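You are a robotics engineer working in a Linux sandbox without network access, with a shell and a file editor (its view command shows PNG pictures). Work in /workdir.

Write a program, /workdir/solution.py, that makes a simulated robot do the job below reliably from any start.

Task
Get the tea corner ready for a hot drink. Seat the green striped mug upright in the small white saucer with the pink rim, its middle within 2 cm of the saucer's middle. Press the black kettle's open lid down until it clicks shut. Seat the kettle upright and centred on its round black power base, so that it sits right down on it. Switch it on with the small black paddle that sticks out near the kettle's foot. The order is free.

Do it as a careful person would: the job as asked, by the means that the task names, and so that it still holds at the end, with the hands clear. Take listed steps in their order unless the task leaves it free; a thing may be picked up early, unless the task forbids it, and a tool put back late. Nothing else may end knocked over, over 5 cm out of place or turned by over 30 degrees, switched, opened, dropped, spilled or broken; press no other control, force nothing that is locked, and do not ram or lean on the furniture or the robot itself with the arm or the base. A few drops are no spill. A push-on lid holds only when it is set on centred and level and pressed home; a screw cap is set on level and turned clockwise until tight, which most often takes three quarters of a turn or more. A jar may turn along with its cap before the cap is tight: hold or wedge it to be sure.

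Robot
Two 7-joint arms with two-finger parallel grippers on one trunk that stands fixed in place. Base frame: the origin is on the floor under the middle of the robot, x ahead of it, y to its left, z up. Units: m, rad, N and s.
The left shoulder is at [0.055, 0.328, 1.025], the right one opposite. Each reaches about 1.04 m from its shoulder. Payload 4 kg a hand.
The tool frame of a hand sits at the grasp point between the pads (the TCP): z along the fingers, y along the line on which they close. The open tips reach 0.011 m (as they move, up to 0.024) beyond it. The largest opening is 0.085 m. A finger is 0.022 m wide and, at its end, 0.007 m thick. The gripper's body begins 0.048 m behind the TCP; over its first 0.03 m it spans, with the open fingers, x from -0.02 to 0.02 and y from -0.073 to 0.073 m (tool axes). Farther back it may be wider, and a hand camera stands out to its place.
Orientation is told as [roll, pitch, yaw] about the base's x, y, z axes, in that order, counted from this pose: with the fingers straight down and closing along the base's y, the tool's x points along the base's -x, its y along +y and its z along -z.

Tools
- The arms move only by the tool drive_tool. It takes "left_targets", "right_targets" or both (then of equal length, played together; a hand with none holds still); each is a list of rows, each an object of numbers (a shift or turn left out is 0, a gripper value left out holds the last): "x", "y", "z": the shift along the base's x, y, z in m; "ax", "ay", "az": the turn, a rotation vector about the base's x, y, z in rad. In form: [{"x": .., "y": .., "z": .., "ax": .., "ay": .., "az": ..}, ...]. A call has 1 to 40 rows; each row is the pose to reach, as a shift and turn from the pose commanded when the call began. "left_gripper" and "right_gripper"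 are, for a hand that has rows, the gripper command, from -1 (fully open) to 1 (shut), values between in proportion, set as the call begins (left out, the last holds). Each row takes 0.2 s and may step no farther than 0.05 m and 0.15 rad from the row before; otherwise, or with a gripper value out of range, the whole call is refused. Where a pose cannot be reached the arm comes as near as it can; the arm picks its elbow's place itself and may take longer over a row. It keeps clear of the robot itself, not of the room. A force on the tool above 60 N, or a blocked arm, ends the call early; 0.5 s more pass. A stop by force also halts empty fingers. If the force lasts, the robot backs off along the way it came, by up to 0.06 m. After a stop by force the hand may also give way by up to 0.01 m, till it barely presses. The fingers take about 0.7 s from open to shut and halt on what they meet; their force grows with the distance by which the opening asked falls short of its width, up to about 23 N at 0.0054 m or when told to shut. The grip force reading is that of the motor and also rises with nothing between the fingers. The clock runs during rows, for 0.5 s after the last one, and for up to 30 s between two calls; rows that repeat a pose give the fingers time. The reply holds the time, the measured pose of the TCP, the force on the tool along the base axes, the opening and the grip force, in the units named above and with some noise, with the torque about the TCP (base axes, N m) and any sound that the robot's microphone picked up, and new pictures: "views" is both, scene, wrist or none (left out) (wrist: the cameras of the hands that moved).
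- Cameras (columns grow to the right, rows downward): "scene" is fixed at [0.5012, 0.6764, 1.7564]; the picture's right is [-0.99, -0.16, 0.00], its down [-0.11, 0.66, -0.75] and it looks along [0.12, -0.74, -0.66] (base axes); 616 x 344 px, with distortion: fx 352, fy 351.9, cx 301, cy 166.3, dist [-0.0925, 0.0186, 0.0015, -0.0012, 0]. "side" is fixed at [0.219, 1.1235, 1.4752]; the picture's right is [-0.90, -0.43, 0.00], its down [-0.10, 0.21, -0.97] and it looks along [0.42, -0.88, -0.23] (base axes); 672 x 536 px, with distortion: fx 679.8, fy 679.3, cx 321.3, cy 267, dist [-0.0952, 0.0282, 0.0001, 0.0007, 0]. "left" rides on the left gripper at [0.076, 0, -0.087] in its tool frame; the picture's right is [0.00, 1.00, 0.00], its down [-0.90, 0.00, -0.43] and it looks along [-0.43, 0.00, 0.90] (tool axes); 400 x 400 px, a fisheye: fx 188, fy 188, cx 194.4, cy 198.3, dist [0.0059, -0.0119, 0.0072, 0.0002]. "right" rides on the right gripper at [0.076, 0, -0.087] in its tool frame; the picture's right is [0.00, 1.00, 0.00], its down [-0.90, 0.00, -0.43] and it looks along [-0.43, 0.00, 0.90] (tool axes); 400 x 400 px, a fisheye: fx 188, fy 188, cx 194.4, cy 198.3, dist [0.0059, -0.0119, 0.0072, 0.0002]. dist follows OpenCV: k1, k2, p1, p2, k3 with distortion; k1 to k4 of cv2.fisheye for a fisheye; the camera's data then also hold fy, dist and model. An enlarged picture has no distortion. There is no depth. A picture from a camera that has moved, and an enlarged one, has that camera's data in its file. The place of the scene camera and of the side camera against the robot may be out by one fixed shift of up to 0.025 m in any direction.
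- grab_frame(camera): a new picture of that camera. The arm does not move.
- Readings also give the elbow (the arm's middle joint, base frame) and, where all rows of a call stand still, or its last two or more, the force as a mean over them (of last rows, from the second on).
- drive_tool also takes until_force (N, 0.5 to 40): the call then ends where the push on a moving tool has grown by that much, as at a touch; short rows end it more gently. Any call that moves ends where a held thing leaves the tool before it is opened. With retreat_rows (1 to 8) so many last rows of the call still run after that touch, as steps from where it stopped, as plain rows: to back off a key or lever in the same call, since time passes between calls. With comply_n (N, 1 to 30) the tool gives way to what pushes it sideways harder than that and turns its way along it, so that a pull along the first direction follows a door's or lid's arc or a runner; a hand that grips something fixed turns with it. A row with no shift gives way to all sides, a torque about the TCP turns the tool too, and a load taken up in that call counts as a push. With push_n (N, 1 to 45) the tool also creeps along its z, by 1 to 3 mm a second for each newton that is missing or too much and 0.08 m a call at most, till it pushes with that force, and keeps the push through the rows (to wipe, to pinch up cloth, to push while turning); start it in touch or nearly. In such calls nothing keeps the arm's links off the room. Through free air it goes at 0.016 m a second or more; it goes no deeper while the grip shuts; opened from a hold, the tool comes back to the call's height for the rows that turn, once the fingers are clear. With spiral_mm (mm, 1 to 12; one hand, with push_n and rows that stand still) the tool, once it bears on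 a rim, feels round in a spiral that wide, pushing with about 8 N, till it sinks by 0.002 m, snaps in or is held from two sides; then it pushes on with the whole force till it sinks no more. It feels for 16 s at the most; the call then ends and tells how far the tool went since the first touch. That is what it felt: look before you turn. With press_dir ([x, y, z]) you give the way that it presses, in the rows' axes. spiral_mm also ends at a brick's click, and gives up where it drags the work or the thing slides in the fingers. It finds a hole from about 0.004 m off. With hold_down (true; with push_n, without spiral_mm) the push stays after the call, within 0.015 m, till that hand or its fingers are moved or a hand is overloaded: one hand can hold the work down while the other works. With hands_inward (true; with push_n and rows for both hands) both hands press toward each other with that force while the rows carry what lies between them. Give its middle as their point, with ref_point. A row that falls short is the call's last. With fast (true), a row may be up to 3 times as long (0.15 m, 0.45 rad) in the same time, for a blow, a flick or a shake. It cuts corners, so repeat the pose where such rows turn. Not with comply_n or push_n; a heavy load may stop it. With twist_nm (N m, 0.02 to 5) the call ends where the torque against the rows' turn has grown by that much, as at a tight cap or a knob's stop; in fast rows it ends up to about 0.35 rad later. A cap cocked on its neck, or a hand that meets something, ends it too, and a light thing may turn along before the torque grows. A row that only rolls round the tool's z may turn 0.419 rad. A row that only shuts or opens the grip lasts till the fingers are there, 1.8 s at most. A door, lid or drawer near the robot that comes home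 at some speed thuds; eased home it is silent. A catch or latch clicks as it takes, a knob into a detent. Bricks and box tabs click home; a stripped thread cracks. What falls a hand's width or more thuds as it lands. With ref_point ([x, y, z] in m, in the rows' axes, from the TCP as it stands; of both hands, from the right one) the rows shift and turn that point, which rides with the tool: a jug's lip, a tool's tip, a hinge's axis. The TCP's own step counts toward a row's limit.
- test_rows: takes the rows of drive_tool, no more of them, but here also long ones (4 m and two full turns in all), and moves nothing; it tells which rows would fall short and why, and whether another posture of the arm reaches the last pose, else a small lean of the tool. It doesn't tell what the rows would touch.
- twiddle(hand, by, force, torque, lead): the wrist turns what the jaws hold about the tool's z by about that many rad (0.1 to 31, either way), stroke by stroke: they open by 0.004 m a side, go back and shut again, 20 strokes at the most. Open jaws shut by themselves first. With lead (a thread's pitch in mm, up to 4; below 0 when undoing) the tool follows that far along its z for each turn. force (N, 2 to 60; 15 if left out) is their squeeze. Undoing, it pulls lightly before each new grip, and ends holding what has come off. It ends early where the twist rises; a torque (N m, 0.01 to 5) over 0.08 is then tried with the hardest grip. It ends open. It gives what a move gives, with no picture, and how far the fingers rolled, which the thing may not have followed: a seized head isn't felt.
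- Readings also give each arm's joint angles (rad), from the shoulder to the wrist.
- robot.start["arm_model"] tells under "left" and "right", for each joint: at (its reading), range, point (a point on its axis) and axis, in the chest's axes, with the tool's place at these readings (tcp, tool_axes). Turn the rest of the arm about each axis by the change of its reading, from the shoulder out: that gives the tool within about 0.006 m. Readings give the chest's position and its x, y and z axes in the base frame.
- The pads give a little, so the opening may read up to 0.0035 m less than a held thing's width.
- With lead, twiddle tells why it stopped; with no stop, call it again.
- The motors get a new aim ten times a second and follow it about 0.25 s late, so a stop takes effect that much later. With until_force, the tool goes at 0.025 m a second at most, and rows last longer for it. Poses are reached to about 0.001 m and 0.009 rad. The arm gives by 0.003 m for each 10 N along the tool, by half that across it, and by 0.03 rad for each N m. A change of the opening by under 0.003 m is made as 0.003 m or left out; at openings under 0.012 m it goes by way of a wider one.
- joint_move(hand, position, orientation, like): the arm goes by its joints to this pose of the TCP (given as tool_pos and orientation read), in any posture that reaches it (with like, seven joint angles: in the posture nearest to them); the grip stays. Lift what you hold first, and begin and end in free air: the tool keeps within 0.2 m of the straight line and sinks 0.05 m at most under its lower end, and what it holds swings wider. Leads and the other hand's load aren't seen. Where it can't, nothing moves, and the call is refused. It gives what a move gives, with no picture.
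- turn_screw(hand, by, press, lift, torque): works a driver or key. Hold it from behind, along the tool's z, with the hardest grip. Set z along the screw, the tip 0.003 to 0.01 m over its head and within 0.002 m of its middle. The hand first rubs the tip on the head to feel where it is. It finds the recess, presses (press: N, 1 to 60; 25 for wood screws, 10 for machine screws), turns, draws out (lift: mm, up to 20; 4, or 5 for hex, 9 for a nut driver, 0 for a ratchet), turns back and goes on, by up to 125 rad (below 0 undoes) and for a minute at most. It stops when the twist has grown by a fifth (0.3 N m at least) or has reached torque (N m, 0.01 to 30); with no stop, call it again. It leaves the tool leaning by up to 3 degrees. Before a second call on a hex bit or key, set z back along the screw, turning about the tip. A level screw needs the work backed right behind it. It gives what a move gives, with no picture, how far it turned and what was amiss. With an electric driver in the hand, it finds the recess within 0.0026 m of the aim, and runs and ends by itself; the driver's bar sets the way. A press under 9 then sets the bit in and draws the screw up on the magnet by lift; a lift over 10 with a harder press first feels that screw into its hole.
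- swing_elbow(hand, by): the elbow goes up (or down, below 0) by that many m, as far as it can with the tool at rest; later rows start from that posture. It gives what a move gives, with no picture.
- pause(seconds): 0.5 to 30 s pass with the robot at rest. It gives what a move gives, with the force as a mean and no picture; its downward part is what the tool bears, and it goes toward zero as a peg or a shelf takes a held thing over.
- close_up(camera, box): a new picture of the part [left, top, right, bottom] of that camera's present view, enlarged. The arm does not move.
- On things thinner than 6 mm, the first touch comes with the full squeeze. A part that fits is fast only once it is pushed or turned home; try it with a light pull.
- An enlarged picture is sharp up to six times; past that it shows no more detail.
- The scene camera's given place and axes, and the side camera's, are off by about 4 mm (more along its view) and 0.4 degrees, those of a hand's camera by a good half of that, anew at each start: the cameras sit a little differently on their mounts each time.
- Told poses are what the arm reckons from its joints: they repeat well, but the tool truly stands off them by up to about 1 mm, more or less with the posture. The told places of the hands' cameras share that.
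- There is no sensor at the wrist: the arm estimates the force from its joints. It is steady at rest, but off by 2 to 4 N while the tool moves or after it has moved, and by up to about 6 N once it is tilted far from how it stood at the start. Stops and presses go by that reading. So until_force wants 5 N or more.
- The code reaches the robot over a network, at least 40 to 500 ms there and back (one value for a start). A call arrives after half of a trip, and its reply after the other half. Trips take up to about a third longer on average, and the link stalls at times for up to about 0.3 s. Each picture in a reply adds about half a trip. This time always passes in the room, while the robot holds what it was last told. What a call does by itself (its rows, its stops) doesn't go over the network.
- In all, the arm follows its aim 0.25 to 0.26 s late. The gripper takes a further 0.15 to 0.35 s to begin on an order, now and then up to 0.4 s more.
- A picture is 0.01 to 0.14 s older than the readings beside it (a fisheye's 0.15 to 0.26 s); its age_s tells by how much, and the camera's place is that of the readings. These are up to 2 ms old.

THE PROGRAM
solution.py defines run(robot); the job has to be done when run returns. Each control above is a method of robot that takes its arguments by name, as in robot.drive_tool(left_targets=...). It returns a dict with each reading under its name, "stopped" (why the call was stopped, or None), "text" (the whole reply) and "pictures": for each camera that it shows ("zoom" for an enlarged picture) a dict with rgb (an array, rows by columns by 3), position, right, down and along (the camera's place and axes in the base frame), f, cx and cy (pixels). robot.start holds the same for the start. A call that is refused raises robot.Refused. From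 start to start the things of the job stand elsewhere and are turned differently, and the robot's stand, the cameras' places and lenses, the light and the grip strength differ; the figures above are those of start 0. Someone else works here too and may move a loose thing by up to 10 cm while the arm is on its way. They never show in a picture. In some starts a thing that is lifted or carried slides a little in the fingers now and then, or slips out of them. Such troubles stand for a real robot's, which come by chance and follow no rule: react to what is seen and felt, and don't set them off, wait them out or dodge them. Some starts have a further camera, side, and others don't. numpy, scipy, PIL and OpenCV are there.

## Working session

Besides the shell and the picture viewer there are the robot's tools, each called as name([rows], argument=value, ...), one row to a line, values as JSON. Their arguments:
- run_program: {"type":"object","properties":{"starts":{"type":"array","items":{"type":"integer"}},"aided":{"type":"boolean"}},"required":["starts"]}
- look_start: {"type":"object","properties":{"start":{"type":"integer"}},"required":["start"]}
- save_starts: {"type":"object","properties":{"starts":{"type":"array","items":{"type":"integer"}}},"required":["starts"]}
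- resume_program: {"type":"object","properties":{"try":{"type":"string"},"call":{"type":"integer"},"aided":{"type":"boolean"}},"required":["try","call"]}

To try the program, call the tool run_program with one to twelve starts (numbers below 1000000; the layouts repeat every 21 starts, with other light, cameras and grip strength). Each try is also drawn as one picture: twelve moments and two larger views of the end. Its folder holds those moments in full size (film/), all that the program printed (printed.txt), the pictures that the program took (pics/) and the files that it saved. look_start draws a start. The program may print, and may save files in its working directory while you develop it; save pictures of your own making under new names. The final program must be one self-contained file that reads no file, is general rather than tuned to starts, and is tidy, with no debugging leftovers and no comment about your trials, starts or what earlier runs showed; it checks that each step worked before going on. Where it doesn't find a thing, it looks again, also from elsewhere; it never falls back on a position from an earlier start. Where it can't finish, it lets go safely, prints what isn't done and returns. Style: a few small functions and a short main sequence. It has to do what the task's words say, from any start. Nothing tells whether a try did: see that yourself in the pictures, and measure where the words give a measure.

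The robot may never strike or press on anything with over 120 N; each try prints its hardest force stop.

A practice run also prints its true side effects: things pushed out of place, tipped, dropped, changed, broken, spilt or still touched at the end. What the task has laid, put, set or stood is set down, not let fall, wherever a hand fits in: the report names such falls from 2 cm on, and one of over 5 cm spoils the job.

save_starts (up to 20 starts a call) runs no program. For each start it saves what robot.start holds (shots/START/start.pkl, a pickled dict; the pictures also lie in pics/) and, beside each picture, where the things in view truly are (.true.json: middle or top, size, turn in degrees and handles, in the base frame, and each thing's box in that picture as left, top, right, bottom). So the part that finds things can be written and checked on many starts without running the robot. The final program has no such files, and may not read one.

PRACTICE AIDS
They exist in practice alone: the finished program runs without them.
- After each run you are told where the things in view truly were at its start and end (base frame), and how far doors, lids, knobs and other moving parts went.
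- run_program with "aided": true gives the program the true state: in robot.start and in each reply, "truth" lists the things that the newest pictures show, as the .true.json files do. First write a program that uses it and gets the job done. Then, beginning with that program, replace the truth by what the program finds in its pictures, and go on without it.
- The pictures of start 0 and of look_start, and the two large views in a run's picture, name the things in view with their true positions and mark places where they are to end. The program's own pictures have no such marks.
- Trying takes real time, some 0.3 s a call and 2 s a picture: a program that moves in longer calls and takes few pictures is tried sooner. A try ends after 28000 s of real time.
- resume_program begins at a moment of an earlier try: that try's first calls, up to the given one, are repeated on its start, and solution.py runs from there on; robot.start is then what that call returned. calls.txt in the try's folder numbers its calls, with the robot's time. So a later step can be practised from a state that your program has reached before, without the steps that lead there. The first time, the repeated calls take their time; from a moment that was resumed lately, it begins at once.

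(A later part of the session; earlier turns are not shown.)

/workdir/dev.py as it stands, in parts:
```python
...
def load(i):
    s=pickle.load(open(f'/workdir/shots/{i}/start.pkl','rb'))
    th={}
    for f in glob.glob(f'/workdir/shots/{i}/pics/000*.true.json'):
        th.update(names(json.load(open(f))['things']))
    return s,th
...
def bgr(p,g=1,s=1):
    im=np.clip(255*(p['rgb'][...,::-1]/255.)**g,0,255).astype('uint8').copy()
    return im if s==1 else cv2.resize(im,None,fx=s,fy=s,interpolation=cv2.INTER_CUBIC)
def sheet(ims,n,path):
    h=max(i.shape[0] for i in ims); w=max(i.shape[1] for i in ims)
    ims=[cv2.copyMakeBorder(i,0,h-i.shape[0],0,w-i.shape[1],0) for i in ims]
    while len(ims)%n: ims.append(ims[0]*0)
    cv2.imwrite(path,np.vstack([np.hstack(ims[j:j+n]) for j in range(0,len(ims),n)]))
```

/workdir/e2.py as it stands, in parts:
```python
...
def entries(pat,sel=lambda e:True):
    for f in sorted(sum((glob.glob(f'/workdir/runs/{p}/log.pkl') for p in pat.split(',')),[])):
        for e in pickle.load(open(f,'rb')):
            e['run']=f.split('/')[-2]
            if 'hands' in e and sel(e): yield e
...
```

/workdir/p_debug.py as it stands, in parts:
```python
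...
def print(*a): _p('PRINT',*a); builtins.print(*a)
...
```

```bash
cd /workdir; cat > lg.sh <<'EOF'
# usage: lg.sh run from to
awk -v a=$2 -v b=$3 '$1>=a && $1<=b' runs/$1/log.txt | sed 's/check_seated\///g; s/the commanded pose.*//; s/the force on the tool changed by as much as was asked/FORCE/' | cut -c1-220
EOF
sh lg.sh 014_start23 55 135; echo; sh lg.sh 014_start25 55 175
```

```text
55 #22 r d press [ 0.801 -0.019  1.224] F [ 1.  3. -1.] gap 0.0000 q [ 0.4  0.8 -0.   0.4  0.   1.2 -0. ] 
56 #23 r d shut_lid [ 0.761 -0.034  1.297] F [ 0.  1. -1.] gap 0.0000 q [ 0.4  0.8 -0.   0.2  0.   1.4 -0. ] 
56 STEP seat_kettle
62 #24 r j travel [ 0.42  -0.45   1.265] F [ 2.  0. -0.] gap 0.0000 q [-0.9 -0.1  0.1  1.7 -1.   1.6  1.6] 
64 #25 r d travel [ 0.421 -0.45   1.265] F [1. 1. 2.] gap 0.0852 q [-0.9 -0.1  0.1  1.7 -1.   1.6  1.6] 
64   V find/spot wide #27 kettle [ 0.802 -0.016  0.945] yaw -174 lean 0.0 m 0.48 0.63 ERR [4. 2. 0.] [0. 0. 1.]
64   V find/spot near #29 kettle [ 0.801 -0.017  0.945] yaw -174 lean 0.0 m 0.49z 0.64z ERR [4. 1. 0.] [0. 0. 1.]
64   V find/spot wide #31 power base [ 0.811 -0.309  0.945] yaw -170 lean 0.0 m 0.61 0.73 ERR [-3.  1.  0.]
64   V find/spot near #33 power base [ 0.81  -0.311  0.945] yaw 38 lean 0.0 m 0.62z 0.83z ERR [-4. -1.  0.]
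81 #34 r j travel [ 0.64  -0.145  1.245] F [-0.  2.  0.] gap 0.0852 q [-0.2  0.8 -0.   0.8  1.8 -1.8 -0.9] 
83 #35 r d travel [ 0.698 -0.126  1.091] F [-1.  1.  0.] gap 0.0784 q [-0.1  1.1 -0.   0.7  1.8 -1.8 -0.7] 
83   V approach/spot wide #37 kettle [ 0.798 -0.012  0.945] yaw -172 lean 0.0 m 0.37 0.73 ERR [1. 6. 0.] [0. 0. 3.]
83   V approach/spot near #39 kettle [ 0.799 -0.014  0.945] yaw -174 lean 0.0 m 0.42z 0.70 ERR [1. 4. 0.] [0. 0. 1.]
92 #40 r d seat_kettle [ 0.686 -0.03   1.071] F [-3. -3.  2.] gap 0.0784 q [-0.   1.  -0.   0.9  1.8 -1.6 -0.6] 
95 #41 r d grasp [ 0.685 -0.028  1.069] F [-2.  2. -1.] gap 0.0396 q [-0.   1.  -0.   0.9  1.8 -1.6 -0.7] 
97 #42 r d carry [ 0.689 -0.027  1.072] F [ -2.   2. -11.] gap 0.0384 q [ 0.   1.1  0.   0.8  1.8 -1.6 -0.8] ['stops so far: 1', 'stopped in row 5 (right hand): the arm was blocked; 
97 PRINT Seat the kettle on its base: the right hand was held up (stopped in row 5 (right hand): the arm was blocked; 
99 #43 r d clear_hands [ 0.689 -0.027  1.07 ] F [-0.  3. -7.] gap 0.0384 q [ 0.   1.1  0.   0.8  1.8 -1.6 -0.8] ['stops so far: 1', "stopped in row 4 (right hand): FORCE; 
102 #44 r d let_go [ 0.689 -0.028  1.071] F [-0.  0.  2.] gap 0.0628 q [ 0.   1.1  0.   0.8  1.8 -1.6 -0.7] ['stops so far: 1']
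104 #45 r d let_go [ 0.703 -0.134  1.092] F [ 0.  1. -1.] gap 0.0628 q [-0.1  1.1  0.   0.6  1.8 -1.8 -0.8] ['stops so far: 1']
106 #46 r d travel [ 0.644 -0.152  1.246] F [-0.  1.  0.] gap 0.0628 q [-0.2  0.9  0.   0.7  1.8 -1.9 -1. ] ['stops so far: 1']
124 #47 r j travel [ 0.42  -0.45   1.265] F [ 1.  2. -0.] gap 0.0628 q [-0.8 -0.1  0.2  1.7 -0.9  1.6  1.6] ['stops so far: 1']
126 #48 r d travel [ 0.42  -0.45   1.265] F [-1.  2. -1.] gap 0.0852 q [-0.8 -0.1  0.2  1.7 -0.9  1.5  1.6] ['stops so far: 1']
126   V find/spot wide #50 kettle [ 0.807 -0.009  0.945] yaw -174 lean 0.0 m 0.52 0.63 ERR [3. 2. 0.] [0. 0. 1.]
126   V find/spot near #52 kettle [ 0.807 -0.01   0.945] yaw -174 lean 0.0 m 0.50z 0.64z ERR [3. 0. 0.] [0. 0. 1.]
126   V find/spot wide #54 power base [ 0.814 -0.308  0.945] yaw -91 lean 0.0 m 0.63 0.73 ERR [-0.  2.  0.]
126   V find/spot near #56 power base [ 0.81  -0.311  0.945] yaw -17 lean 0.0 m 0.62z 0.82z ERR [-4. -1.  0.]

55 #23 r d press [ 0.699 -0.097  1.224] F [ 2. -0. -0.] gap 0.0000 q [ 0.4  0.4 -0.   1.1  0.1  0.9 -0.2] 
56 #24 r d shut_lid [ 0.658 -0.108  1.297] F [2. 1. 0.] gap 0.0000 q [ 0.4  0.3 -0.   1.   0.1  1.1 -0.2] 
56 STEP seat_kettle
62 #25 r j travel [ 0.42  -0.45   1.265] F [4. 0. 0.] gap 0.0000 q [-0.9 -0.1  0.1  1.6 -0.9  1.6  1.6] 
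63 #26 r d travel [ 0.42  -0.449  1.266] F [ 3.  2. -0.] gap 0.0852 q [-0.9 -0.1  0.1  1.7 -1.   1.6  1.6] 
63   V find/spot wide #28 kettle [ 0.7   -0.094  0.945] yaw -166 lean 0.0 m 0.64 0.58 ERR [5. 2. 0.] [0. 0. 0.]
63   V find/spot near #30 kettle [ 0.7   -0.096  0.945] yaw -165 lean 0.0 m 0.68z 0.64z ERR [5. 0. 0.] [0. 0. 1.]
63   V find/spot wide #32 power base [ 0.75  -0.341  0.945] yaw 103 lean 0.0 m 0.35 0.85 ERR [4. 4. 0.]
63   V find/spot near #34 power base [ 0.749 -0.345  0.945] yaw 118 lean 0.0 m 0.39z 0.86z ERR [3. 0. 0.]
83 #35 r j travel [ 0.554 -0.231  1.245] F [ 2.  1. -0.] gap 0.0852 q [-0.6  0.9 -0.7  0.9  2.3 -1.9 -0.9] 
85 #36 r d travel [ 0.614 -0.219  1.09 ] F [3. 1. 0.] gap 0.0784 q [-0.5  1.1 -0.7  0.8  2.4 -1.8 -0.7] 
85   V approach/spot wide #38 kettle [ 0.698 -0.084  0.945] yaw -161 lean 0.0 m 0.50 0.78 ERR [ 3. 12.  0.] [0. 0. 5.]
85   V approach/spot near #40 kettle [ 0.698 -0.084  0.945] yaw -161 lean 0.0 m 0.48z 0.78 ERR [ 3. 12.  0.] [0. 0. 5.]
94 #41 r d seat_kettle [ 0.59  -0.123  1.071] F [-1. -3.  1.] gap 0.0784 q [-0.4  1.1 -0.7  1.   2.4 -1.6 -0.6] 
97 #42 r d grasp [ 0.59  -0.122  1.07 ] F [ 1. -0.  0.] gap 0.0404 q [-0.4  1.1 -0.7  1.   2.4 -1.6 -0.7] 
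99 #43 r d carry [ 0.59  -0.122  1.114] F [  0.   1. -15.] gap 0.0404 q [-0.4  1.  -0.7  1.   2.4 -1.7 -0.8] 
99   V held #45 kettle [ 0.697 -0.063  0.996] yaw -155 lean 2.0 m 0.40z 0.37 ERR [0. 2. 2.] [-2.  0.  8.]
102 #46 r d carry [ 0.599 -0.183  1.112] F [  1.   1. -14.] gap 0.0404 q [-0.6  0.9 -0.7  1.2  2.3 -1.5 -0.7] 
102   V held #48 kettle [ 0.713 -0.152  0.991] yaw -169 lean 1.7 m 0.36z 0.41 ERR [0. 6. 3.] [-0.  1.  8.]
107 #49 r d carry [ 0.63  -0.291  1.114] F [1. 1. 0.] gap 0.0000 q [-0.8  0.7 -0.6  1.5  2.2 -1.2 -0.6] ['stopped in row 13 (right hand): the held thing left the tool; 
107 PRINT Seat the kettle on its base: the right hand was held up (stopped in row 13 (right hand): the held thing left the tool; 
109 #50 r d let_go [ 0.629 -0.291  1.114] F [1. 2. 0.] gap 0.0241 q [-0.8  0.7 -0.6  1.5  2.2 -1.2 -0.6] 
111 #51 r d let_go [ 0.589 -0.389  1.143] F [ 2.  1. -0.] gap 0.0241 q [-1.   0.7 -0.6  1.4  2.2 -1.4 -0.7] 
113 #52 r d travel [ 0.548 -0.385  1.245] F [ 2. -0. -1.] gap 0.0241 q [-1.1  0.6 -0.6  1.3  2.2 -1.6 -0.8] 
124 #53 r j travel [ 0.42  -0.45   1.265] F [ 4. -0. -0.] gap 0.0241 q [-0.9 -0.1  0.1  1.7 -0.9  1.6  1.6] 
125 #54 r d travel [ 0.42  -0.45   1.265] F [3. 0. 0.] gap 0.0852 q [-0.9 -0.1  0.1  1.7 -0.9  1.6  1.6] 
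125   V find/spot wide #56 kettle [ 0.692 -0.264  0.945] yaw 141 lean 0.0 m 0.27 0.20 ERR [-27.  -0. -24.] [ 19.   9. -16.]
125   V find/spot near #58 kettle [ 0.691 -0.27   0.945] yaw 141 lean 0.0 m 0.27z 0.20z ERR [-28.  -6. -24.] [ 19.   9. -16.]
125   V find/spot near #60 kettle [ 0.683 -0.157  0.945] yaw -125 lean 0.0 m 0.23z 0.25z ERR [-36. 107. -24.] [ 7. 21. 76.]
137 #61 l j travel [0.5   0.18  1.305] F [ 1. -0. -1.] gap 0.0852 q [ 0.5 -0.1 -0.1  1.5  0.5  1.1 -0.7] 
138 #62 l d travel [0.5   0.18  1.305] F [ 1. -0. -1.] gap 0.0852 q [ 0.5 -0.1 -0.1  1.5  0.5  1.1 -0.7] 
138   V find/spot wide #64 kettle [ 0.68  -0.259  0.945] yaw 135 lean 0.0 m 0.24 0.24 ERR [-38.   5. -24.] [ 19.   8. -22.]
138   V find/spot near #66 kettle [ 0.709 -0.254  0.945] yaw 155 lean 0.0 m 0.36z 0.17z ERR [-10.  10. -24.] [18. 11. -2.]
138   V find/spot near #68 kettle [ 0.688 -0.154  0.945] yaw -129 lean 0.0 m 0.17z 0.20z ERR [-30. 110. -24.] [ 7. 21. 73.]
150 #69 l j travel [0.42  0.45  1.265] F [ 0. -1.  0.] gap 0.0852 q [-0.9 -0.1  0.1  1.7 -1.   1.6  1.6] 
150 #70 l d travel [0.42  0.45  1.265] F [ 1. -1.  0.] gap 0.0852 q [-0.9 -0.1  0.1  1.6 -0.9  1.6  1.6] 
150   V find/spot wide #72 power base [ 0.75  -0.343  0.945] yaw 165 lean 0.0 m 0.00 0.83 ERR [5. 2. 0.]
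150   V find/spot near #74 power base [ 0.748 -0.346  0.945] yaw -164 lean 0.0 m 0.09z 0.89z ERR [ 3. -1.  0.]
171 #75 r j travel [ 0.503 -0.298  1.245] F [3. 1. 0.] gap 0.0852 q [-0.7  0.3 -0.   1.7  1.8 -1.7 -0.6] 
173 #76 r d travel [ 0.563 -0.293  1.09 ] F [2. 0. 0.] gap 0.0784 q [-0.6  0.6  0.   1.8  1.8 -1.5 -0.2] 
173   V approach/spot wide #78 kettle [ 0.682 -0.277  0.945] yaw 134 lean 0.0 m 0.31 0.27 ERR [-37. -13. -24.] [ 19.   8. -23.]
173   V approach/spot near #80 kettle [ 0.682 -0.277  0.945] yaw 134 lean 0.0 m 0.23z 0.27 ERR [-37. -13. -24.] [ 19.   8. -23.]
173   V approach/spot near #82 kettle [ 0.682 -0.277  0.945] yaw 134 lean 0.0 m 0.24z 0.27 ERR [-37. -13. -24.] [ 19.   8. -23.]
173 PRINT Seat the kettle on its base: the kettle is out of sight.
```

View /workdir/runs/014_start25/film.png

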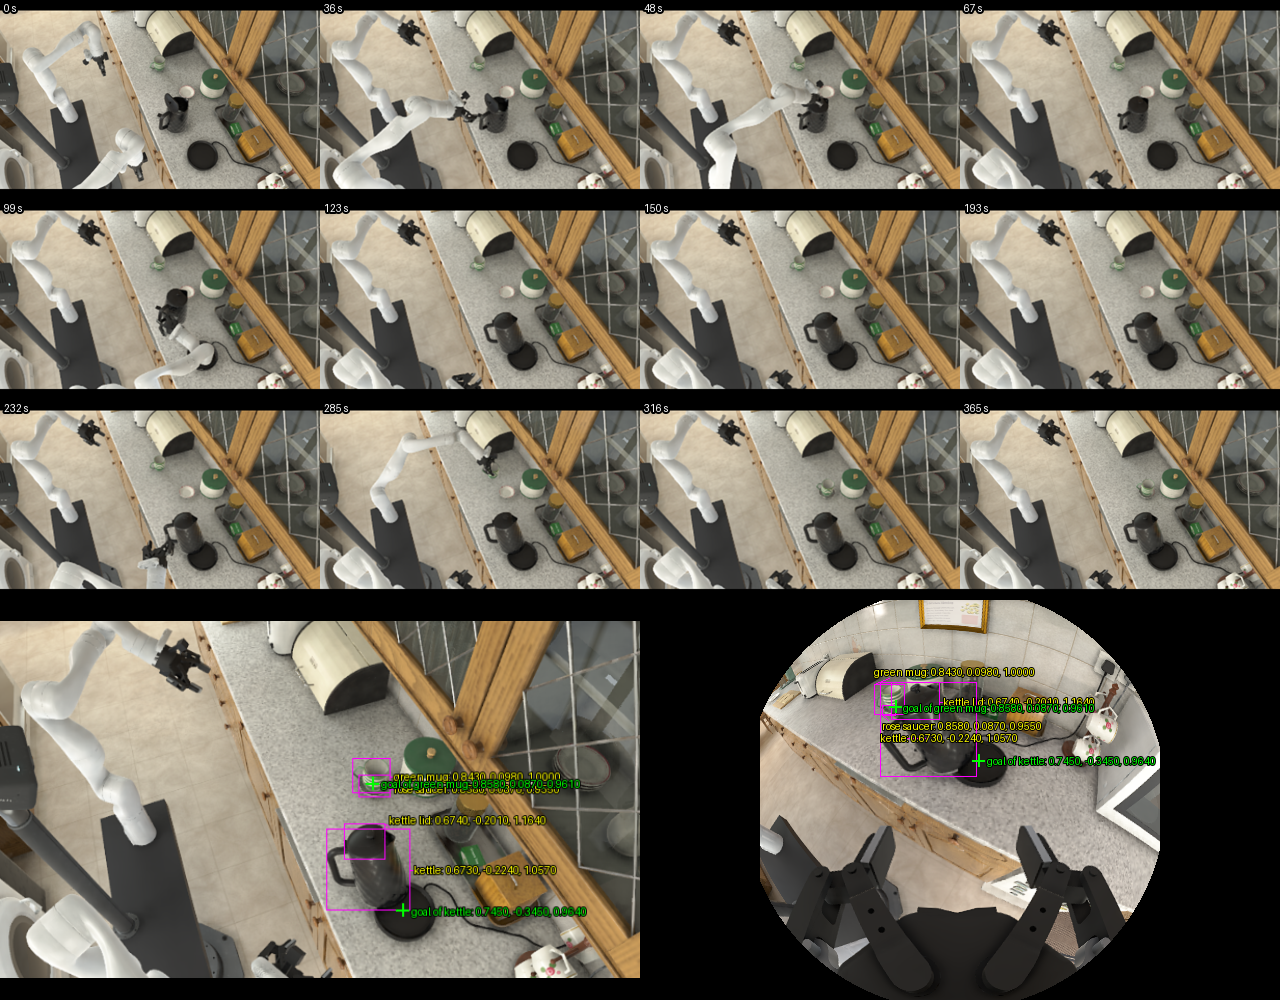

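```bash
cd /workdir; python3 -c "
from e2 import *
ims=[]
for e in entries('014_start25,014_start33',lambda e:e['name']=='kettle' and (e['n'] in(40,45,48) if '25' in e['run'] else 'held' in e['tag'] and e['n']<50)):
    k=e['truth']['kettle']; print(e['run'],e['n'],k['centre'],k['yaw'],k['tilt'],k['handles'],e['truth']['kettle lid']['pivot'],e['hands'][1][0][0])
    for p in e['pics']:
        im=cv2.resize(bgr(p,.7,1),(400,400)); cv2.putText(im,'%s #%d'%(e['run'],e['n']),(2,14),0,.5,(0,0,255),1); ims.append(im)
sheet(ims,4,'v/a.png')
"; sh lg.sh 014_start29 55 235
```

```text
014_start25 40 [0.667, -0.103, 1.047] -166.0 0 [[0.583, -0.125, 1.064]] [0.638, -0.111, 1.154] [ 0.6135 -0.2187  1.0902]
014_start25 45 [0.667, -0.08, 1.095] -163.0 4 [[0.583, -0.106, 1.108]] [0.636, -0.096, 1.2] [ 0.5901 -0.1216  1.1144]
014_start25 48 [0.682, -0.162, 1.09] -177.0 2 [[0.595, -0.166, 1.105]] [0.65, -0.167, 1.196] [ 0.5987 -0.1831  1.1115]
014_start33 44 [0.627, -0.073, 1.1] -172.0 6 [[0.539, -0.085, 1.108]] [0.588, -0.082, 1.203] [ 0.5433 -0.0965  1.1154]
014_start33 47 [0.637, -0.171, 1.089] 178.0 1 [[0.55, -0.169, 1.105]] [0.606, -0.172, 1.195] [ 0.5524 -0.1814  1.1124]
55 #23 l d shut_lid [0.574 0.111 1.298] F [ 1. -2.  1.] gap 0.0000 q [ 0.5  0.1 -0.   1.2  0.3  1.1 -0.4] 
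55 STEP seat_kettle
61 #24 l j travel [0.42  0.45  1.264] F [ 2. -3.  1.] gap 0.0000 q [-0.9 -0.1  0.2  1.7 -0.9  1.6  1.6] 
63 #25 l d travel [0.421 0.45  1.265] F [ 2. -2.  1.] gap 0.0848 q [-0.9 -0.1  0.2  1.7 -0.9  1.6  1.6] 
63   V find/spot wide #27 kettle [0.617 0.1   0.945] yaw -176 lean 0.0 m 0.64 0.54 ERR [ 1. -0.  0.] [0. 0. 0.]
63   V find/spot near #29 kettle [0.617 0.101 0.945] yaw -175 lean 0.0 m 0.68z 0.58z ERR [1. 1. 0.] [0. 0. 1.]
63   V find/spot wide #31 power base [ 0.622 -0.247  0.945] yaw 12 lean 0.0 m 0.75 0.87 ERR [-3. -0.  0.]
63   V find/spot near #33 power base [ 0.623 -0.25   0.945] yaw 57 lean 0.0 m 0.77z 0.83z ERR [-2. -3.  0.]
79 #34 r j travel [ 0.462 -0.042  1.246] F [-1. -2. -2.] gap 0.0851 q [-0.1  0.3 -0.   1.6  1.8 -1.6 -0.6] 
81 #35 r d travel [ 0.51  -0.006  1.09 ] F [-1. -2.  0.] gap 0.0784 q [ 0.   0.6 -0.1  1.7  1.8 -1.4 -0.3] 
81   V approach/spot wide #37 kettle [0.619 0.101 0.945] yaw -175 lean 0.0 m 0.62 0.74 ERR [3. 1. 0.] [0. 0. 1.]
81   V approach/spot near #39 kettle [0.618 0.108 0.945] yaw -172 lean 0.0 m 0.54z 0.74 ERR [3. 8. 0.] [0. 0. 4.]
89 #40 r d seat_kettle [0.505 0.089 1.071] F [-4. -8. -1.] gap 0.0784 q [ 0.2  0.7 -0.1  1.6  1.7 -1.3 -0.3] 
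92 #41 r d grasp [0.503 0.091 1.067] F [-4. -3. -1.] gap 0.0372 q [ 0.2  0.7 -0.1  1.6  1.7 -1.3 -0.3] 
94 #42 r d carry [0.506 0.091 1.116] F [ -1.  -2. -16.] gap 0.0367 q [ 0.2  0.6 -0.1  1.6  1.7 -1.3 -0.4] 
94   V held #44 kettle [0.635 0.108 1.005] yaw -176 lean 6.2 m 0.50z 0.32 ERR [ 3. -6.  2.] [-1.  0.  1.]
97 #45 r d carry [ 0.512 -0.051  1.115] F [ -2.  -2. -15.] gap 0.0364 q [-0.1  0.5 -0.   1.8  1.8 -1.4 -0.4] 
97   V held #47 kettle [ 0.632 -0.065  0.992] yaw 172 lean 1.7 m 0.57z 0.32 ERR [  4. -10.   3.] [-2. -1.  1.]
102 #48 r d carry [ 0.511 -0.216  1.114] F [ -1.  -1. -14.] gap 0.0361 q [-0.4  0.5  0.1  1.9  1.8 -1.6 -0.3] 
106 #49 l j travel [0.493 0.048 1.245] F [ 3. -1.  0.] gap 0.0848 q [-0.1  0.1 -0.1  1.8 -1.4  1.1  1.8] 
107 #50 l d travel [0.52  0.032 1.164] F [ 3. -2.  1.] gap 0.0848 q [ 0.   0.2 -0.   1.9 -1.5  1.1  2.1] 
107   V held #52 kettle [ 0.621 -0.255  0.989] yaw 158 lean 0.1 m 0.55z 0.26 ERR [ -0. -15.   1.] [-2. -0. -2.]
107   V spot wide #54 power base [ 0.625 -0.248  0.945] yaw -67 lean 0.0 m 0.72 0.00 ERR [ 0. -1.  0.]
107   V spot near #56 power base [ 0.623 -0.243  0.945] yaw 149 lean 0.0 m 0.73z 0.00z ERR [-2.  4.  0.]
111 #57 r d carry [ 0.512 -0.209  1.099] F [ -1.  -2. -14.] gap 0.0361 q [-0.3  0.5  0.1  1.8  1.9 -1.6 -0.3] 
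111   V held #59 kettle [ 0.624 -0.241  0.974] yaw 161 lean 0.5 m 0.57z 0.26 ERR [  0. -13.   1.] [-2. -0. -1.]
111   V spot wide #61 power base [ 0.625 -0.248  0.945] yaw -96 lean 0.0 m 0.55 0.00 ERR [-0. -1.  0.]
111   V spot near #63 power base [ 0.621 -0.239  0.945] yaw 104 lean 0.0 m 0.63z 0.00z ERR [-4.  8.  0.]
114 #64 r d carry [ 0.51  -0.205  1.099] F [ -0.  -1. -15.] gap 0.0361 q [-0.3  0.5  0.1  1.9  1.8 -1.6 -0.3] 
116 #65 r d seat_kettle [ 0.509 -0.205  1.092] F [ -2.  -2. -10.] gap 0.0361 q [-0.3  0.5  0.1  1.9  1.8 -1.6 -0.3] ["stopped in row 8 (right hand): FORCE; 
119 #66 r d let_go [ 0.508 -0.206  1.094] F [-5. -4. -0.] gap 0.0605 q [-0.3  0.5  0.1  1.9  1.8 -1.6 -0.2] 
121 #67 r d let_go [ 0.487 -0.311  1.114] F [-1. -2. -1.] gap 0.0605 q [-0.5  0.6  0.2  1.7  2.  -1.8 -0.3] 
121   V spot wide #69 kettle [ 0.625 -0.236  0.961] yaw 154 lean 0.0 m 0.41 0.50 ERR [  3. -10.  -4.] [-3. -0. -6.]
121   V spot near #71 kettle [ 0.626 -0.234  0.961] yaw 155 lean 0.0 m 0.34z 0.52 ERR [ 4. -9. -4.] [-3. -0. -6.]
121   V spot wide #73 power base [ 0.624 -0.219  0.945] yaw -32 lean 0.0 m 0.26 0.22 ERR [-1. 28.  0.]
121   V spot near #75 power base [ 0.624 -0.247  0.945] yaw -21 lean 0.0 m 0.54z 0.26z ERR [-1. -0.  0.]
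121   V spot near #77 power base [ 0.624 -0.247  0.945] yaw 49 lean 0.0 m 0.52z 0.26z ERR [-1. -0.  0.]
121   SEATED kettle off 12.9 TRUE off 21.6 z 20.1 lean 3.4
121 PRINT Seat the kettle on its base: the kettle does not stand in the middle of the power base.
128 #78 r d clear_hands [ 0.468 -0.406  1.135] F [-1. -1. -2.] gap 0.0605 q [-0.9  0.6 -0.2  1.5  2.2 -1.9 -0.4] 
129 #79 l d travel [0.493 0.051 1.246] F [ 2. -1.  1.] gap 0.0848 q [-0.   0.1 -0.   1.8 -1.4  1.1  1.8] 
132 #80 l j travel [0.42  0.45  1.265] F [ 2. -2.  1.] gap 0.0848 q [-0.9 -0.1  0.1  1.7 -1.   1.6  1.6] 
133 #81 l d travel [0.42  0.449 1.265] F [ 2. -2.  0.] gap 0.0848 q [-0.9 -0.1  0.1  1.7 -0.9  1.6  1.6] 
135 #82 r d travel [ 0.424 -0.398  1.244] F [-1. -1. -1.] gap 0.0605 q [-1.2  0.5 -0.6  1.4  2.2 -1.9 -0.7] 
148 #83 r j travel [ 0.42  -0.45   1.265] F [-2. -1.  0.] gap 0.0605 q [-1.  -0.1  0.   1.6 -1.   1.6  1.6] 
149 #84 r d travel [ 0.42  -0.449  1.265] F [-1. -1.  0.] gap 0.0851 q [-1.  -0.1  0.   1.7 -1.   1.6  1.6] 
149   V find/spot wide #86 kettle [ 0.624 -0.229  0.945] yaw 151 lean 0.0 m 0.28 0.42 ERR [  2.  -3. -20.] [-3. -0. -9.]
149   V find/spot near #88 kettle [ 0.628 -0.224  0.961] yaw 164 lean 0.0 m 0.32z 0.60z ERR [ 7.  2. -4.] [-3. -0.  3.]
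149   V find/spot wide #90 power base [ 0.622 -0.248  0.945] yaw -179 lean 0.0 m 0.37 0.82 ERR [-3. -1.  0.]
149   V find/spot near #92 power base [ 0.621 -0.25   0.945] yaw -0 lean 0.0 m 0.56z 0.86z ERR [-4. -3.  0.]
168 #93 r j travel [ 0.437 -0.292  1.245] F [-1. -2. -1.] gap 0.0851 q [-0.8  0.2 -0.1  1.7  2.  -1.8 -0.5] 
169 #94 r d travel [ 0.491 -0.285  1.107] F [-1. -2. -0.] gap 0.0784 q [-0.7  0.5 -0.1  1.8  2.  -1.6 -0.2] 
169   V approach/spot wide #96 kettle [ 0.629 -0.229  0.961] yaw 158 lean 0.0 m 0.27 0.55 ERR [ 7. -4. -4.] [-3. -0. -2.]
169   V approach/spot near #98 kettle [ 0.629 -0.229  0.961] yaw 158 lean 0.0 m 0.20z 0.56 ERR [ 7. -3. -4.] [-3. -0. -3.]
178 #99 r d seat_kettle [ 0.519 -0.197  1.089] F [-0. -2. -2.] gap 0.0784 q [-0.5  0.5 -0.2  2.   1.7 -1.3 -0.1] ["stopped in row 15 (right hand): FORCE; 
178 PRINT Seat the kettle on its base: the right hand was held up (stopped in row 15 (right hand): FORCE; 
180 #100 r d clear_hands [ 0.481 -0.287  1.109] F [-1. -1. -1.] gap 0.0784 q [-0.7  0.4 -0.1  2.   1.9 -1.6 -0.1] 
182 #101 r d travel [ 0.428 -0.293  1.244] F [-1. -1. -2.] gap 0.0784 q [-0.8  0.2 -0.1  1.8  1.9 -1.8 -0.5] 
193 #102 r j travel [ 0.421 -0.45   1.265] F [ 0.  0. -1.] gap 0.0784 q [-0.8 -0.1  0.2  1.7 -0.9  1.6  1.6] 
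194 #103 r d travel [ 0.42  -0.45   1.266] F [-1. -1. -1.] gap 0.0851 q [-0.8 -0.1  0.2  1.7 -0.9  1.6  1.6] 
194   V find/spot wide #105 kettle [ 0.627 -0.226  0.945] yaw 147 lean 0.0 m 0.27 0.43 ERR [  0.  -5. -20.] [ -4.   0. -11.]
194   V find/spot near #107 kettle [ 0.632 -0.22   0.961] yaw 163 lean 0.0 m 0.30z 0.54z ERR [ 6.  1. -4.] [-4. -0.  5.]
194   V find/spot wide #109 power base [ 0.623 -0.246  0.945] yaw -126 lean 0.0 m 0.37 0.84 ERR [-3. -1.  0.]
194   V find/spot near #111 power base [ 0.622 -0.248  0.945] yaw 124 lean 0.0 m 0.61z 0.88z ERR [-4. -3.  0.]
212 #112 r j travel [ 0.439 -0.286  1.245] F [ 0. -2. -2.] gap 0.0851 q [-0.7  0.2  0.   1.8  1.9 -1.8 -0.5] 
215 #113 r d travel [ 0.493 -0.279  1.108] F [-1. -1. -2.] gap 0.0784 q [-0.6  0.5  0.   1.9  1.9 -1.6 -0.2] 
215   V approach/spot wide #115 kettle [ 0.633 -0.226  0.961] yaw 155 lean 0.0 m 0.25 0.53 ERR [ 7. -5. -4.] [-4. -0. -3.]
215   V approach/spot near #117 kettle [ 0.636 -0.222  0.961] yaw 157 lean 0.0 m 0.16z 0.54 ERR [ 9. -1. -4.] [-4. -0. -1.]
223 #118 r d seat_kettle [ 0.524 -0.194  1.09 ] F [-3. -1. -0.] gap 0.0784 q [-0.4  0.4 -0.1  2.   1.7 -1.4 -0.1] ["stopped in row 14 (right hand): FORCE; 
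223 PRINT Seat the kettle on its base: the right hand was held up (stopped in row 14 (right hand): FORCE; 
223 STEP seat_mug
226 #119 r d clear_hands [ 0.485 -0.283  1.11 ] F [ 1. -1. -0.] gap 0.0784 q [-0.6  0.4  0.   2.   1.9 -1.6 -0.1] 
227 #120 r d travel [ 0.431 -0.288  1.245] F [-2. -1. -2.] gap 0.0784 q [-0.7  0.1  0.   1.9  1.9 -1.8 -0.5] 
```

View /workdir/v/a.png

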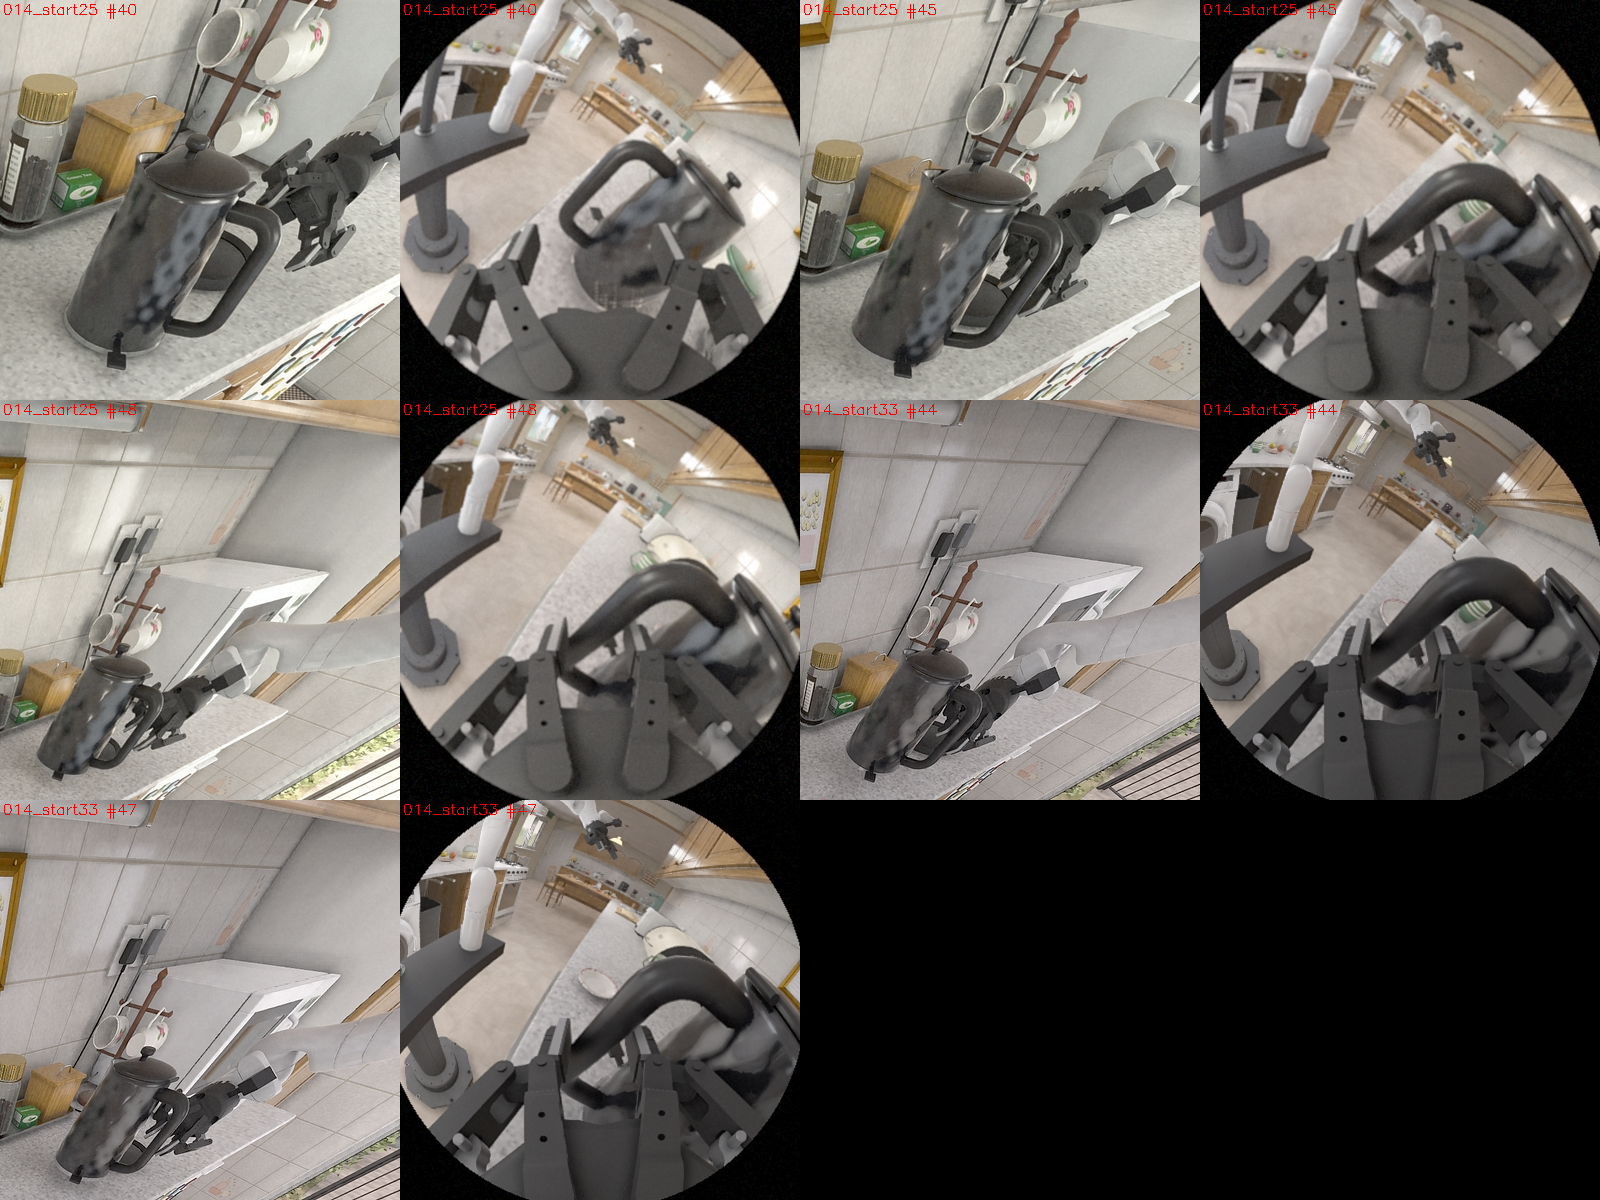

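```bash
cd /workdir; sed -n 38,44p runs/014_start23/calls.txt | cut -c1-700; ls runs/014_start23/film; grep -A12 -i "lift\|grasp" runs/007_start2/log.txt | head -30 | cut -c1-200; python3 -c "
import pickle
s=pickle.load(open('/workdir/shots/0/start.pkl','rb')); print(s['arm_model']['right'])"
```

```text
38 85.3 s close_up
39 85.7 s grab_frame
40 92.2 s drive_tool
41 95.0 s drive_tool
42 97.3 s drive_tool
43 98.9 s drive_tool
44 101.9 s drive_tool
00_0s.png
01_36s.png
02_55s.png
03_67s.png
04_97s.png
05_131s.png
06_167s.png
07_224s.png
08_264s.png
09_295s.png
10_346s.png
11_396s.png
r lift 45.4 [ 0.6791 -0.0293  1.1106] F [ -5.2   0.1 -14.5] gap 0.0454 q [-0.3  1.1 -0.9  0.9 -0.6  1.3  2.4] E [ 0.42 -0.44  1.22] miss 0.0045 
   K lift [ 0.8044 -0.0149  0.9957] yaw -175.5 lean(u,v) [-5.5 -0.5] lid 3.0 sw 0.0 off [-0.0096  0.2951  0.0337]
r carry 50.1 [ 0.705  -0.2736  1.1102] F [ -6.   -0.4 -13.3] gap 0.0446 q [-0.8  1.  -0.8  1.2 -0.8  1.2  2.4] E [ 0.31 -0.57  1.26] miss 0.0005 
l obs 54.3 [ 0.6872 -0.0371  1.182 ] F [-2.   0.  -2.2] gap 0.0853 q [ 2.7 -0.9  1.7  1.3  0.3  0.6  0.6] E [0.36 0.45 1.3 ] miss 0.0010 
   K hover [ 0.816  -0.308   0.9858] yaw 160.7 lean(u,v) [-0.8 -0.5] lid 3.0 sw 0.0 off [0.002  0.002  0.0238]
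r carry2 56.4 [ 0.7057 -0.2739  1.0999] F [ -5.9   0.  -13.1] gap 0.0446 q [-0.8  1.  -0.8  1.2 -0.8  1.2  2.4] E [ 0.31 -0.57  1.26] miss 0.0004 
   K hover2 [ 0.8141 -0.3114  0.9735] yaw 159.0 lean(u,v) [0. 0.] lid 3.0 sw 0.0 off [ 0.0001 -0.0014  0.0115]
r carry3 58.2 [ 0.7047 -0.274   1.0976] F [ -4.4  -0.6 -13.3] gap 0.0446 q [-0.8  1.  -0.8  1.2 -0.7  1.2  2.4] E [ 0.31 -0.57  1.26] miss 0.0009 
r down 60.9 [ 0.7037 -0.2742  1.0862] F [-7.1  0.2 -4.9] gap 0.0446 q [-0.8  1.  -0.8  1.2 -0.7  1.2  2.5] E [ 0.31 -0.58  1.25] miss 0.0136 ["stopped in row 10 (right hand): the force on the tool cha
   K down [ 0.8154 -0.3088  0.9621] yaw 161.1 lean(u,v) [-1.  -0.1] lid 3.0 sw 0.0 off [0.0014 0.0012 0.0001]
r grip 64.3 [ 0.7031 -0.2755  1.0877] F [-7.2 -1.   2.3] gap 0.0853 q [-0.8  1.  -0.8  1.2 -0.7  1.2  2.5] E [ 0.31 -0.58  1.25]  
   K open [ 0.8154 -0.3104  0.9605] yaw 161.0 lean(u,v) [0. 0.] lid 3.0 sw 0.0 off [ 0.0014 -0.0004 -0.0015]
r out 67.0 [ 0.6743 -0.3672  1.1068] F [-6.5  0.6  1.7] gap 0.0853 q [-0.9  1.  -0.8  1.1 -0.7  1.4  2.4] E [ 0.28 -0.61  1.25] miss 0.0037 
   K seated [ 0.8154 -0.3104  0.9605] yaw 161.0 lean(u,v) [0. 0.] lid 3.0 sw 0.0 off [ 0.0014 -0.0004 -0.0015]
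--
l mlift 109.2 [0.6612 0.3106 1.0488] F [-0.6  1.1 -4.3] gap 0.0756 q [ 0.7  0.4  0.9  1.8 -0.8  0.5  0.6] E [0.19 0.24 1.42] miss 0.0005 
{'name': 'green mug', 'centre': [0.641, 0.311, 1.028], 'size': [0.117, 0.076, 0.095], 'yaw': 180.0, 'tilt': 0, 'foot_top_z': [0.98, 1.076], 'handles': [[0.593, 0.311, 1.038]]}
l mnear 111.0 [0.7517 0.2733 1.0479] F [-0.9  1.9 -3.8] gap 0.0756 q [ 0.6  0.6  0.8  1.5 -0.8  0.6  0.5] E [0.26 0.2  1.37] miss 0.0008 
l mover 113.4 [0.8566 0.2334 1.0484] F [-1.7  1.6 -3.6] gap 0.0756 q [ 0.5  0.9  0.9  1.  -0.8  0.9  0.3] E [0.35 0.19 1.3 ] miss 0.0013 
l mdown 117.3 [0.8565 0.2323 1.0212] F [ 0.9  1.3 -2.5] gap 0.0756 q [ 0.5  0.9  0.9  1.  -0.8  0.8  0.3] E [0.35 0.18 1.29] miss 0.0178 ["stopped in row 12 (left hand): the force on the tool changed 
{'name': 'green mug', 'centre': [0.836, 0.232, 1.0], 'size': [0.117, 0.076, 0.095], 'yaw': 180.0, 'tilt': 0, 'foot_top_z': [0.952, 1.048], 'handles': [[0.789, 0.232, 1.01]]}
l grip 120.3 [0.8569 0.2326 1.0207] F [ 0.8  1.4 -0.6] gap 0.0853 q [ 0.5  0.9  0.9  1.  -0.8  0.8  0.3] E [0.35 0.18 1.29]  
l mout 122.2 [0.7858 0.2348 1.1041] F [ 0.3  1.8 -1.9] gap 0.0853 q [ 0.6  0.7  0.9  1.2 -0.7  0.9  0.3] E [0.28 0.18 1.35] miss 0.0010 
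{'name': 'green mug', 'centre': [0.835, 0.232, 1.0], 'size': [0.117, 0.076, 0.095], 'yaw': 179.0, 'tilt': 0, 'foot_top_z': [0.952, 1.047], 'handles': [[0.788, 0.233, 1.009]]} {'name': 'rose saucer', '
l rest 127.0 [0.32   0.2607 1.2215] F [ 0.7  0.  -0.7] gap 0.0853 q [ 1.1 -0.7  0.1  2.   0.6  1.3 -0.8] E [-0.05  0.57  1.35] miss 0.0017 
{'at': [1.40918, -0.12985, 1.29573, 1.62385, 0.12462, 1.55439, 3.02605], 'range': [[-3.05433, 3.05433], [-2.19911, 2.19911], [-3.05433, 3.05433], [0.03491, 2.53073], [-3.05433, 3.05433], [-2.04204, 2.04204], [-3.05433, 3.05433]], 'point': [[0.06, -0.33, -0.1284], [0.0653, -0.3309, 0.0], [0.0672, -0.3588, 0.2086], [0.0621, -0.3794, 0.418], [0.2683, -0.3486, 0.4152], [0.3735, -0.3359, 0.4133], [0.3733, -0.3357, 0.2459]], 'axis': [[0.0, 0.0, 1.0], [-0.987, 0.1609, 0.0], [0.0208, 0.1278, -0.9916], [-0.1145, 0.9856, 0.1246], [-0.9929, -0.1176, 0.0174], [-0.1176, 0.9931, 0.0003], [0.001, -0.0002, 1.0]], 'slides': [False, False, False, False, False, False, False], 'tcp': [0.3731, -0.3357, 0.1038], 'tool_axes': [[-1.0, -0.0023, 0.001], [-0.0023, 1.0, 0.0002], [-0.001, 0.0002, -1.0]]}
```

View /workdir/runs/014_start23/film.png

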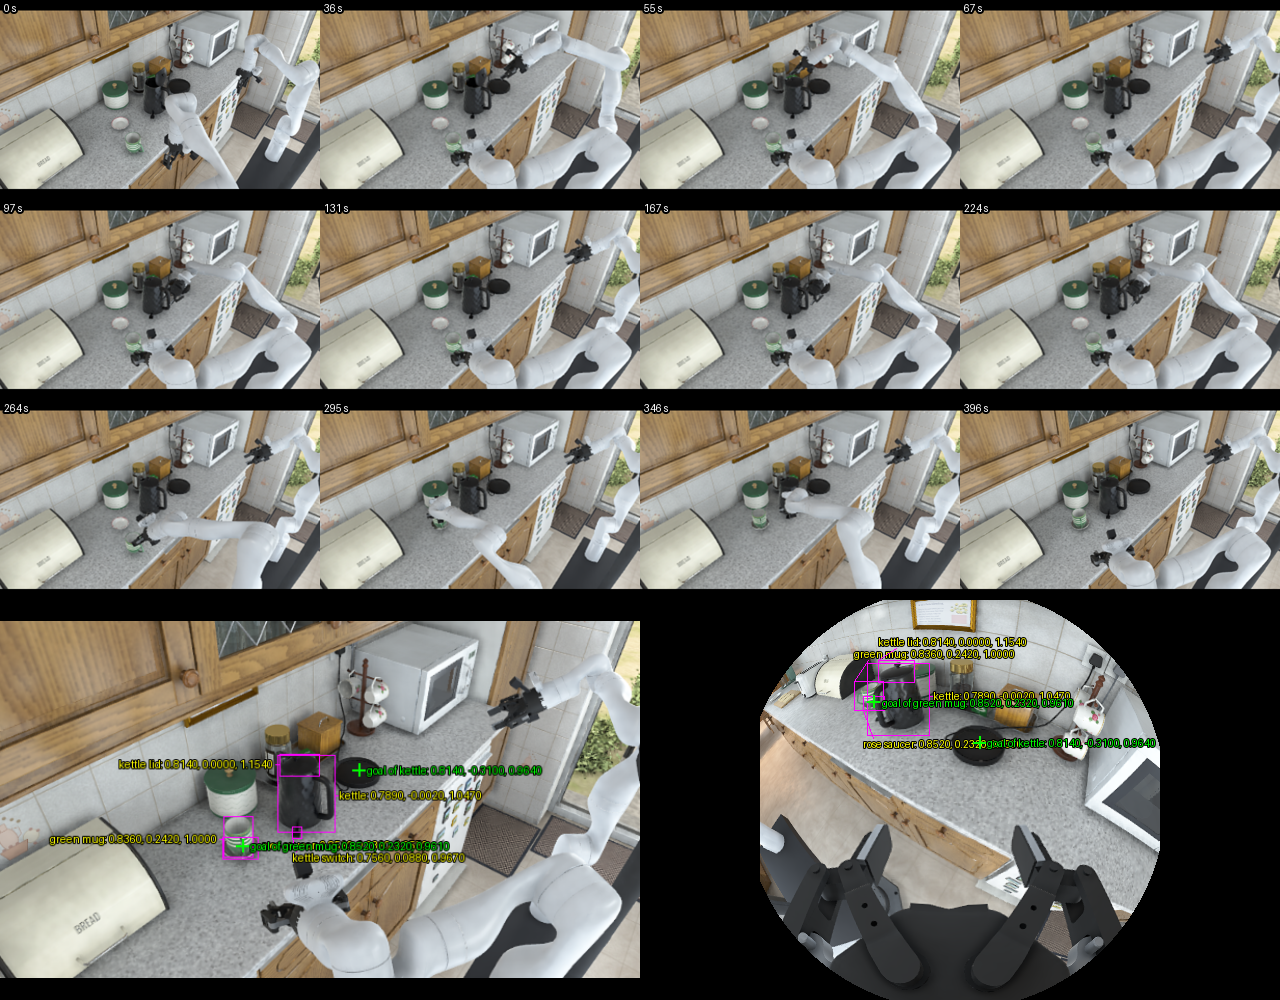

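```bash
cd /workdir; cat > solution.py <<'EOF'
import numpy as np
np.set_printoptions(suppress=True,linewidth=200,precision=3)
def show(r): print(np.array(r['right_tool_pos']),np.array(r['right_orientation']),np.array(r['right_joint angles']),np.array(r['right_ft_force']),np.array(r['right_ft_torque']),r['right_elbow'],r.get('stopped'))
def run(robot):
    show(robot.start)
    for i in range(7):
        show(robot.drive_tool(right_targets=[{'z':0.003},{'z':0.006}]))
    try:
        r=robot.swing_elbow(hand='right',by=-0.05); show(r)
    except robot.Refused as e: print(e)
    for i in range(4):
        show(robot.drive_tool(right_targets=[{'z':0.003},{'z':0.006}]))
EOF
```

```text
(no output)
```

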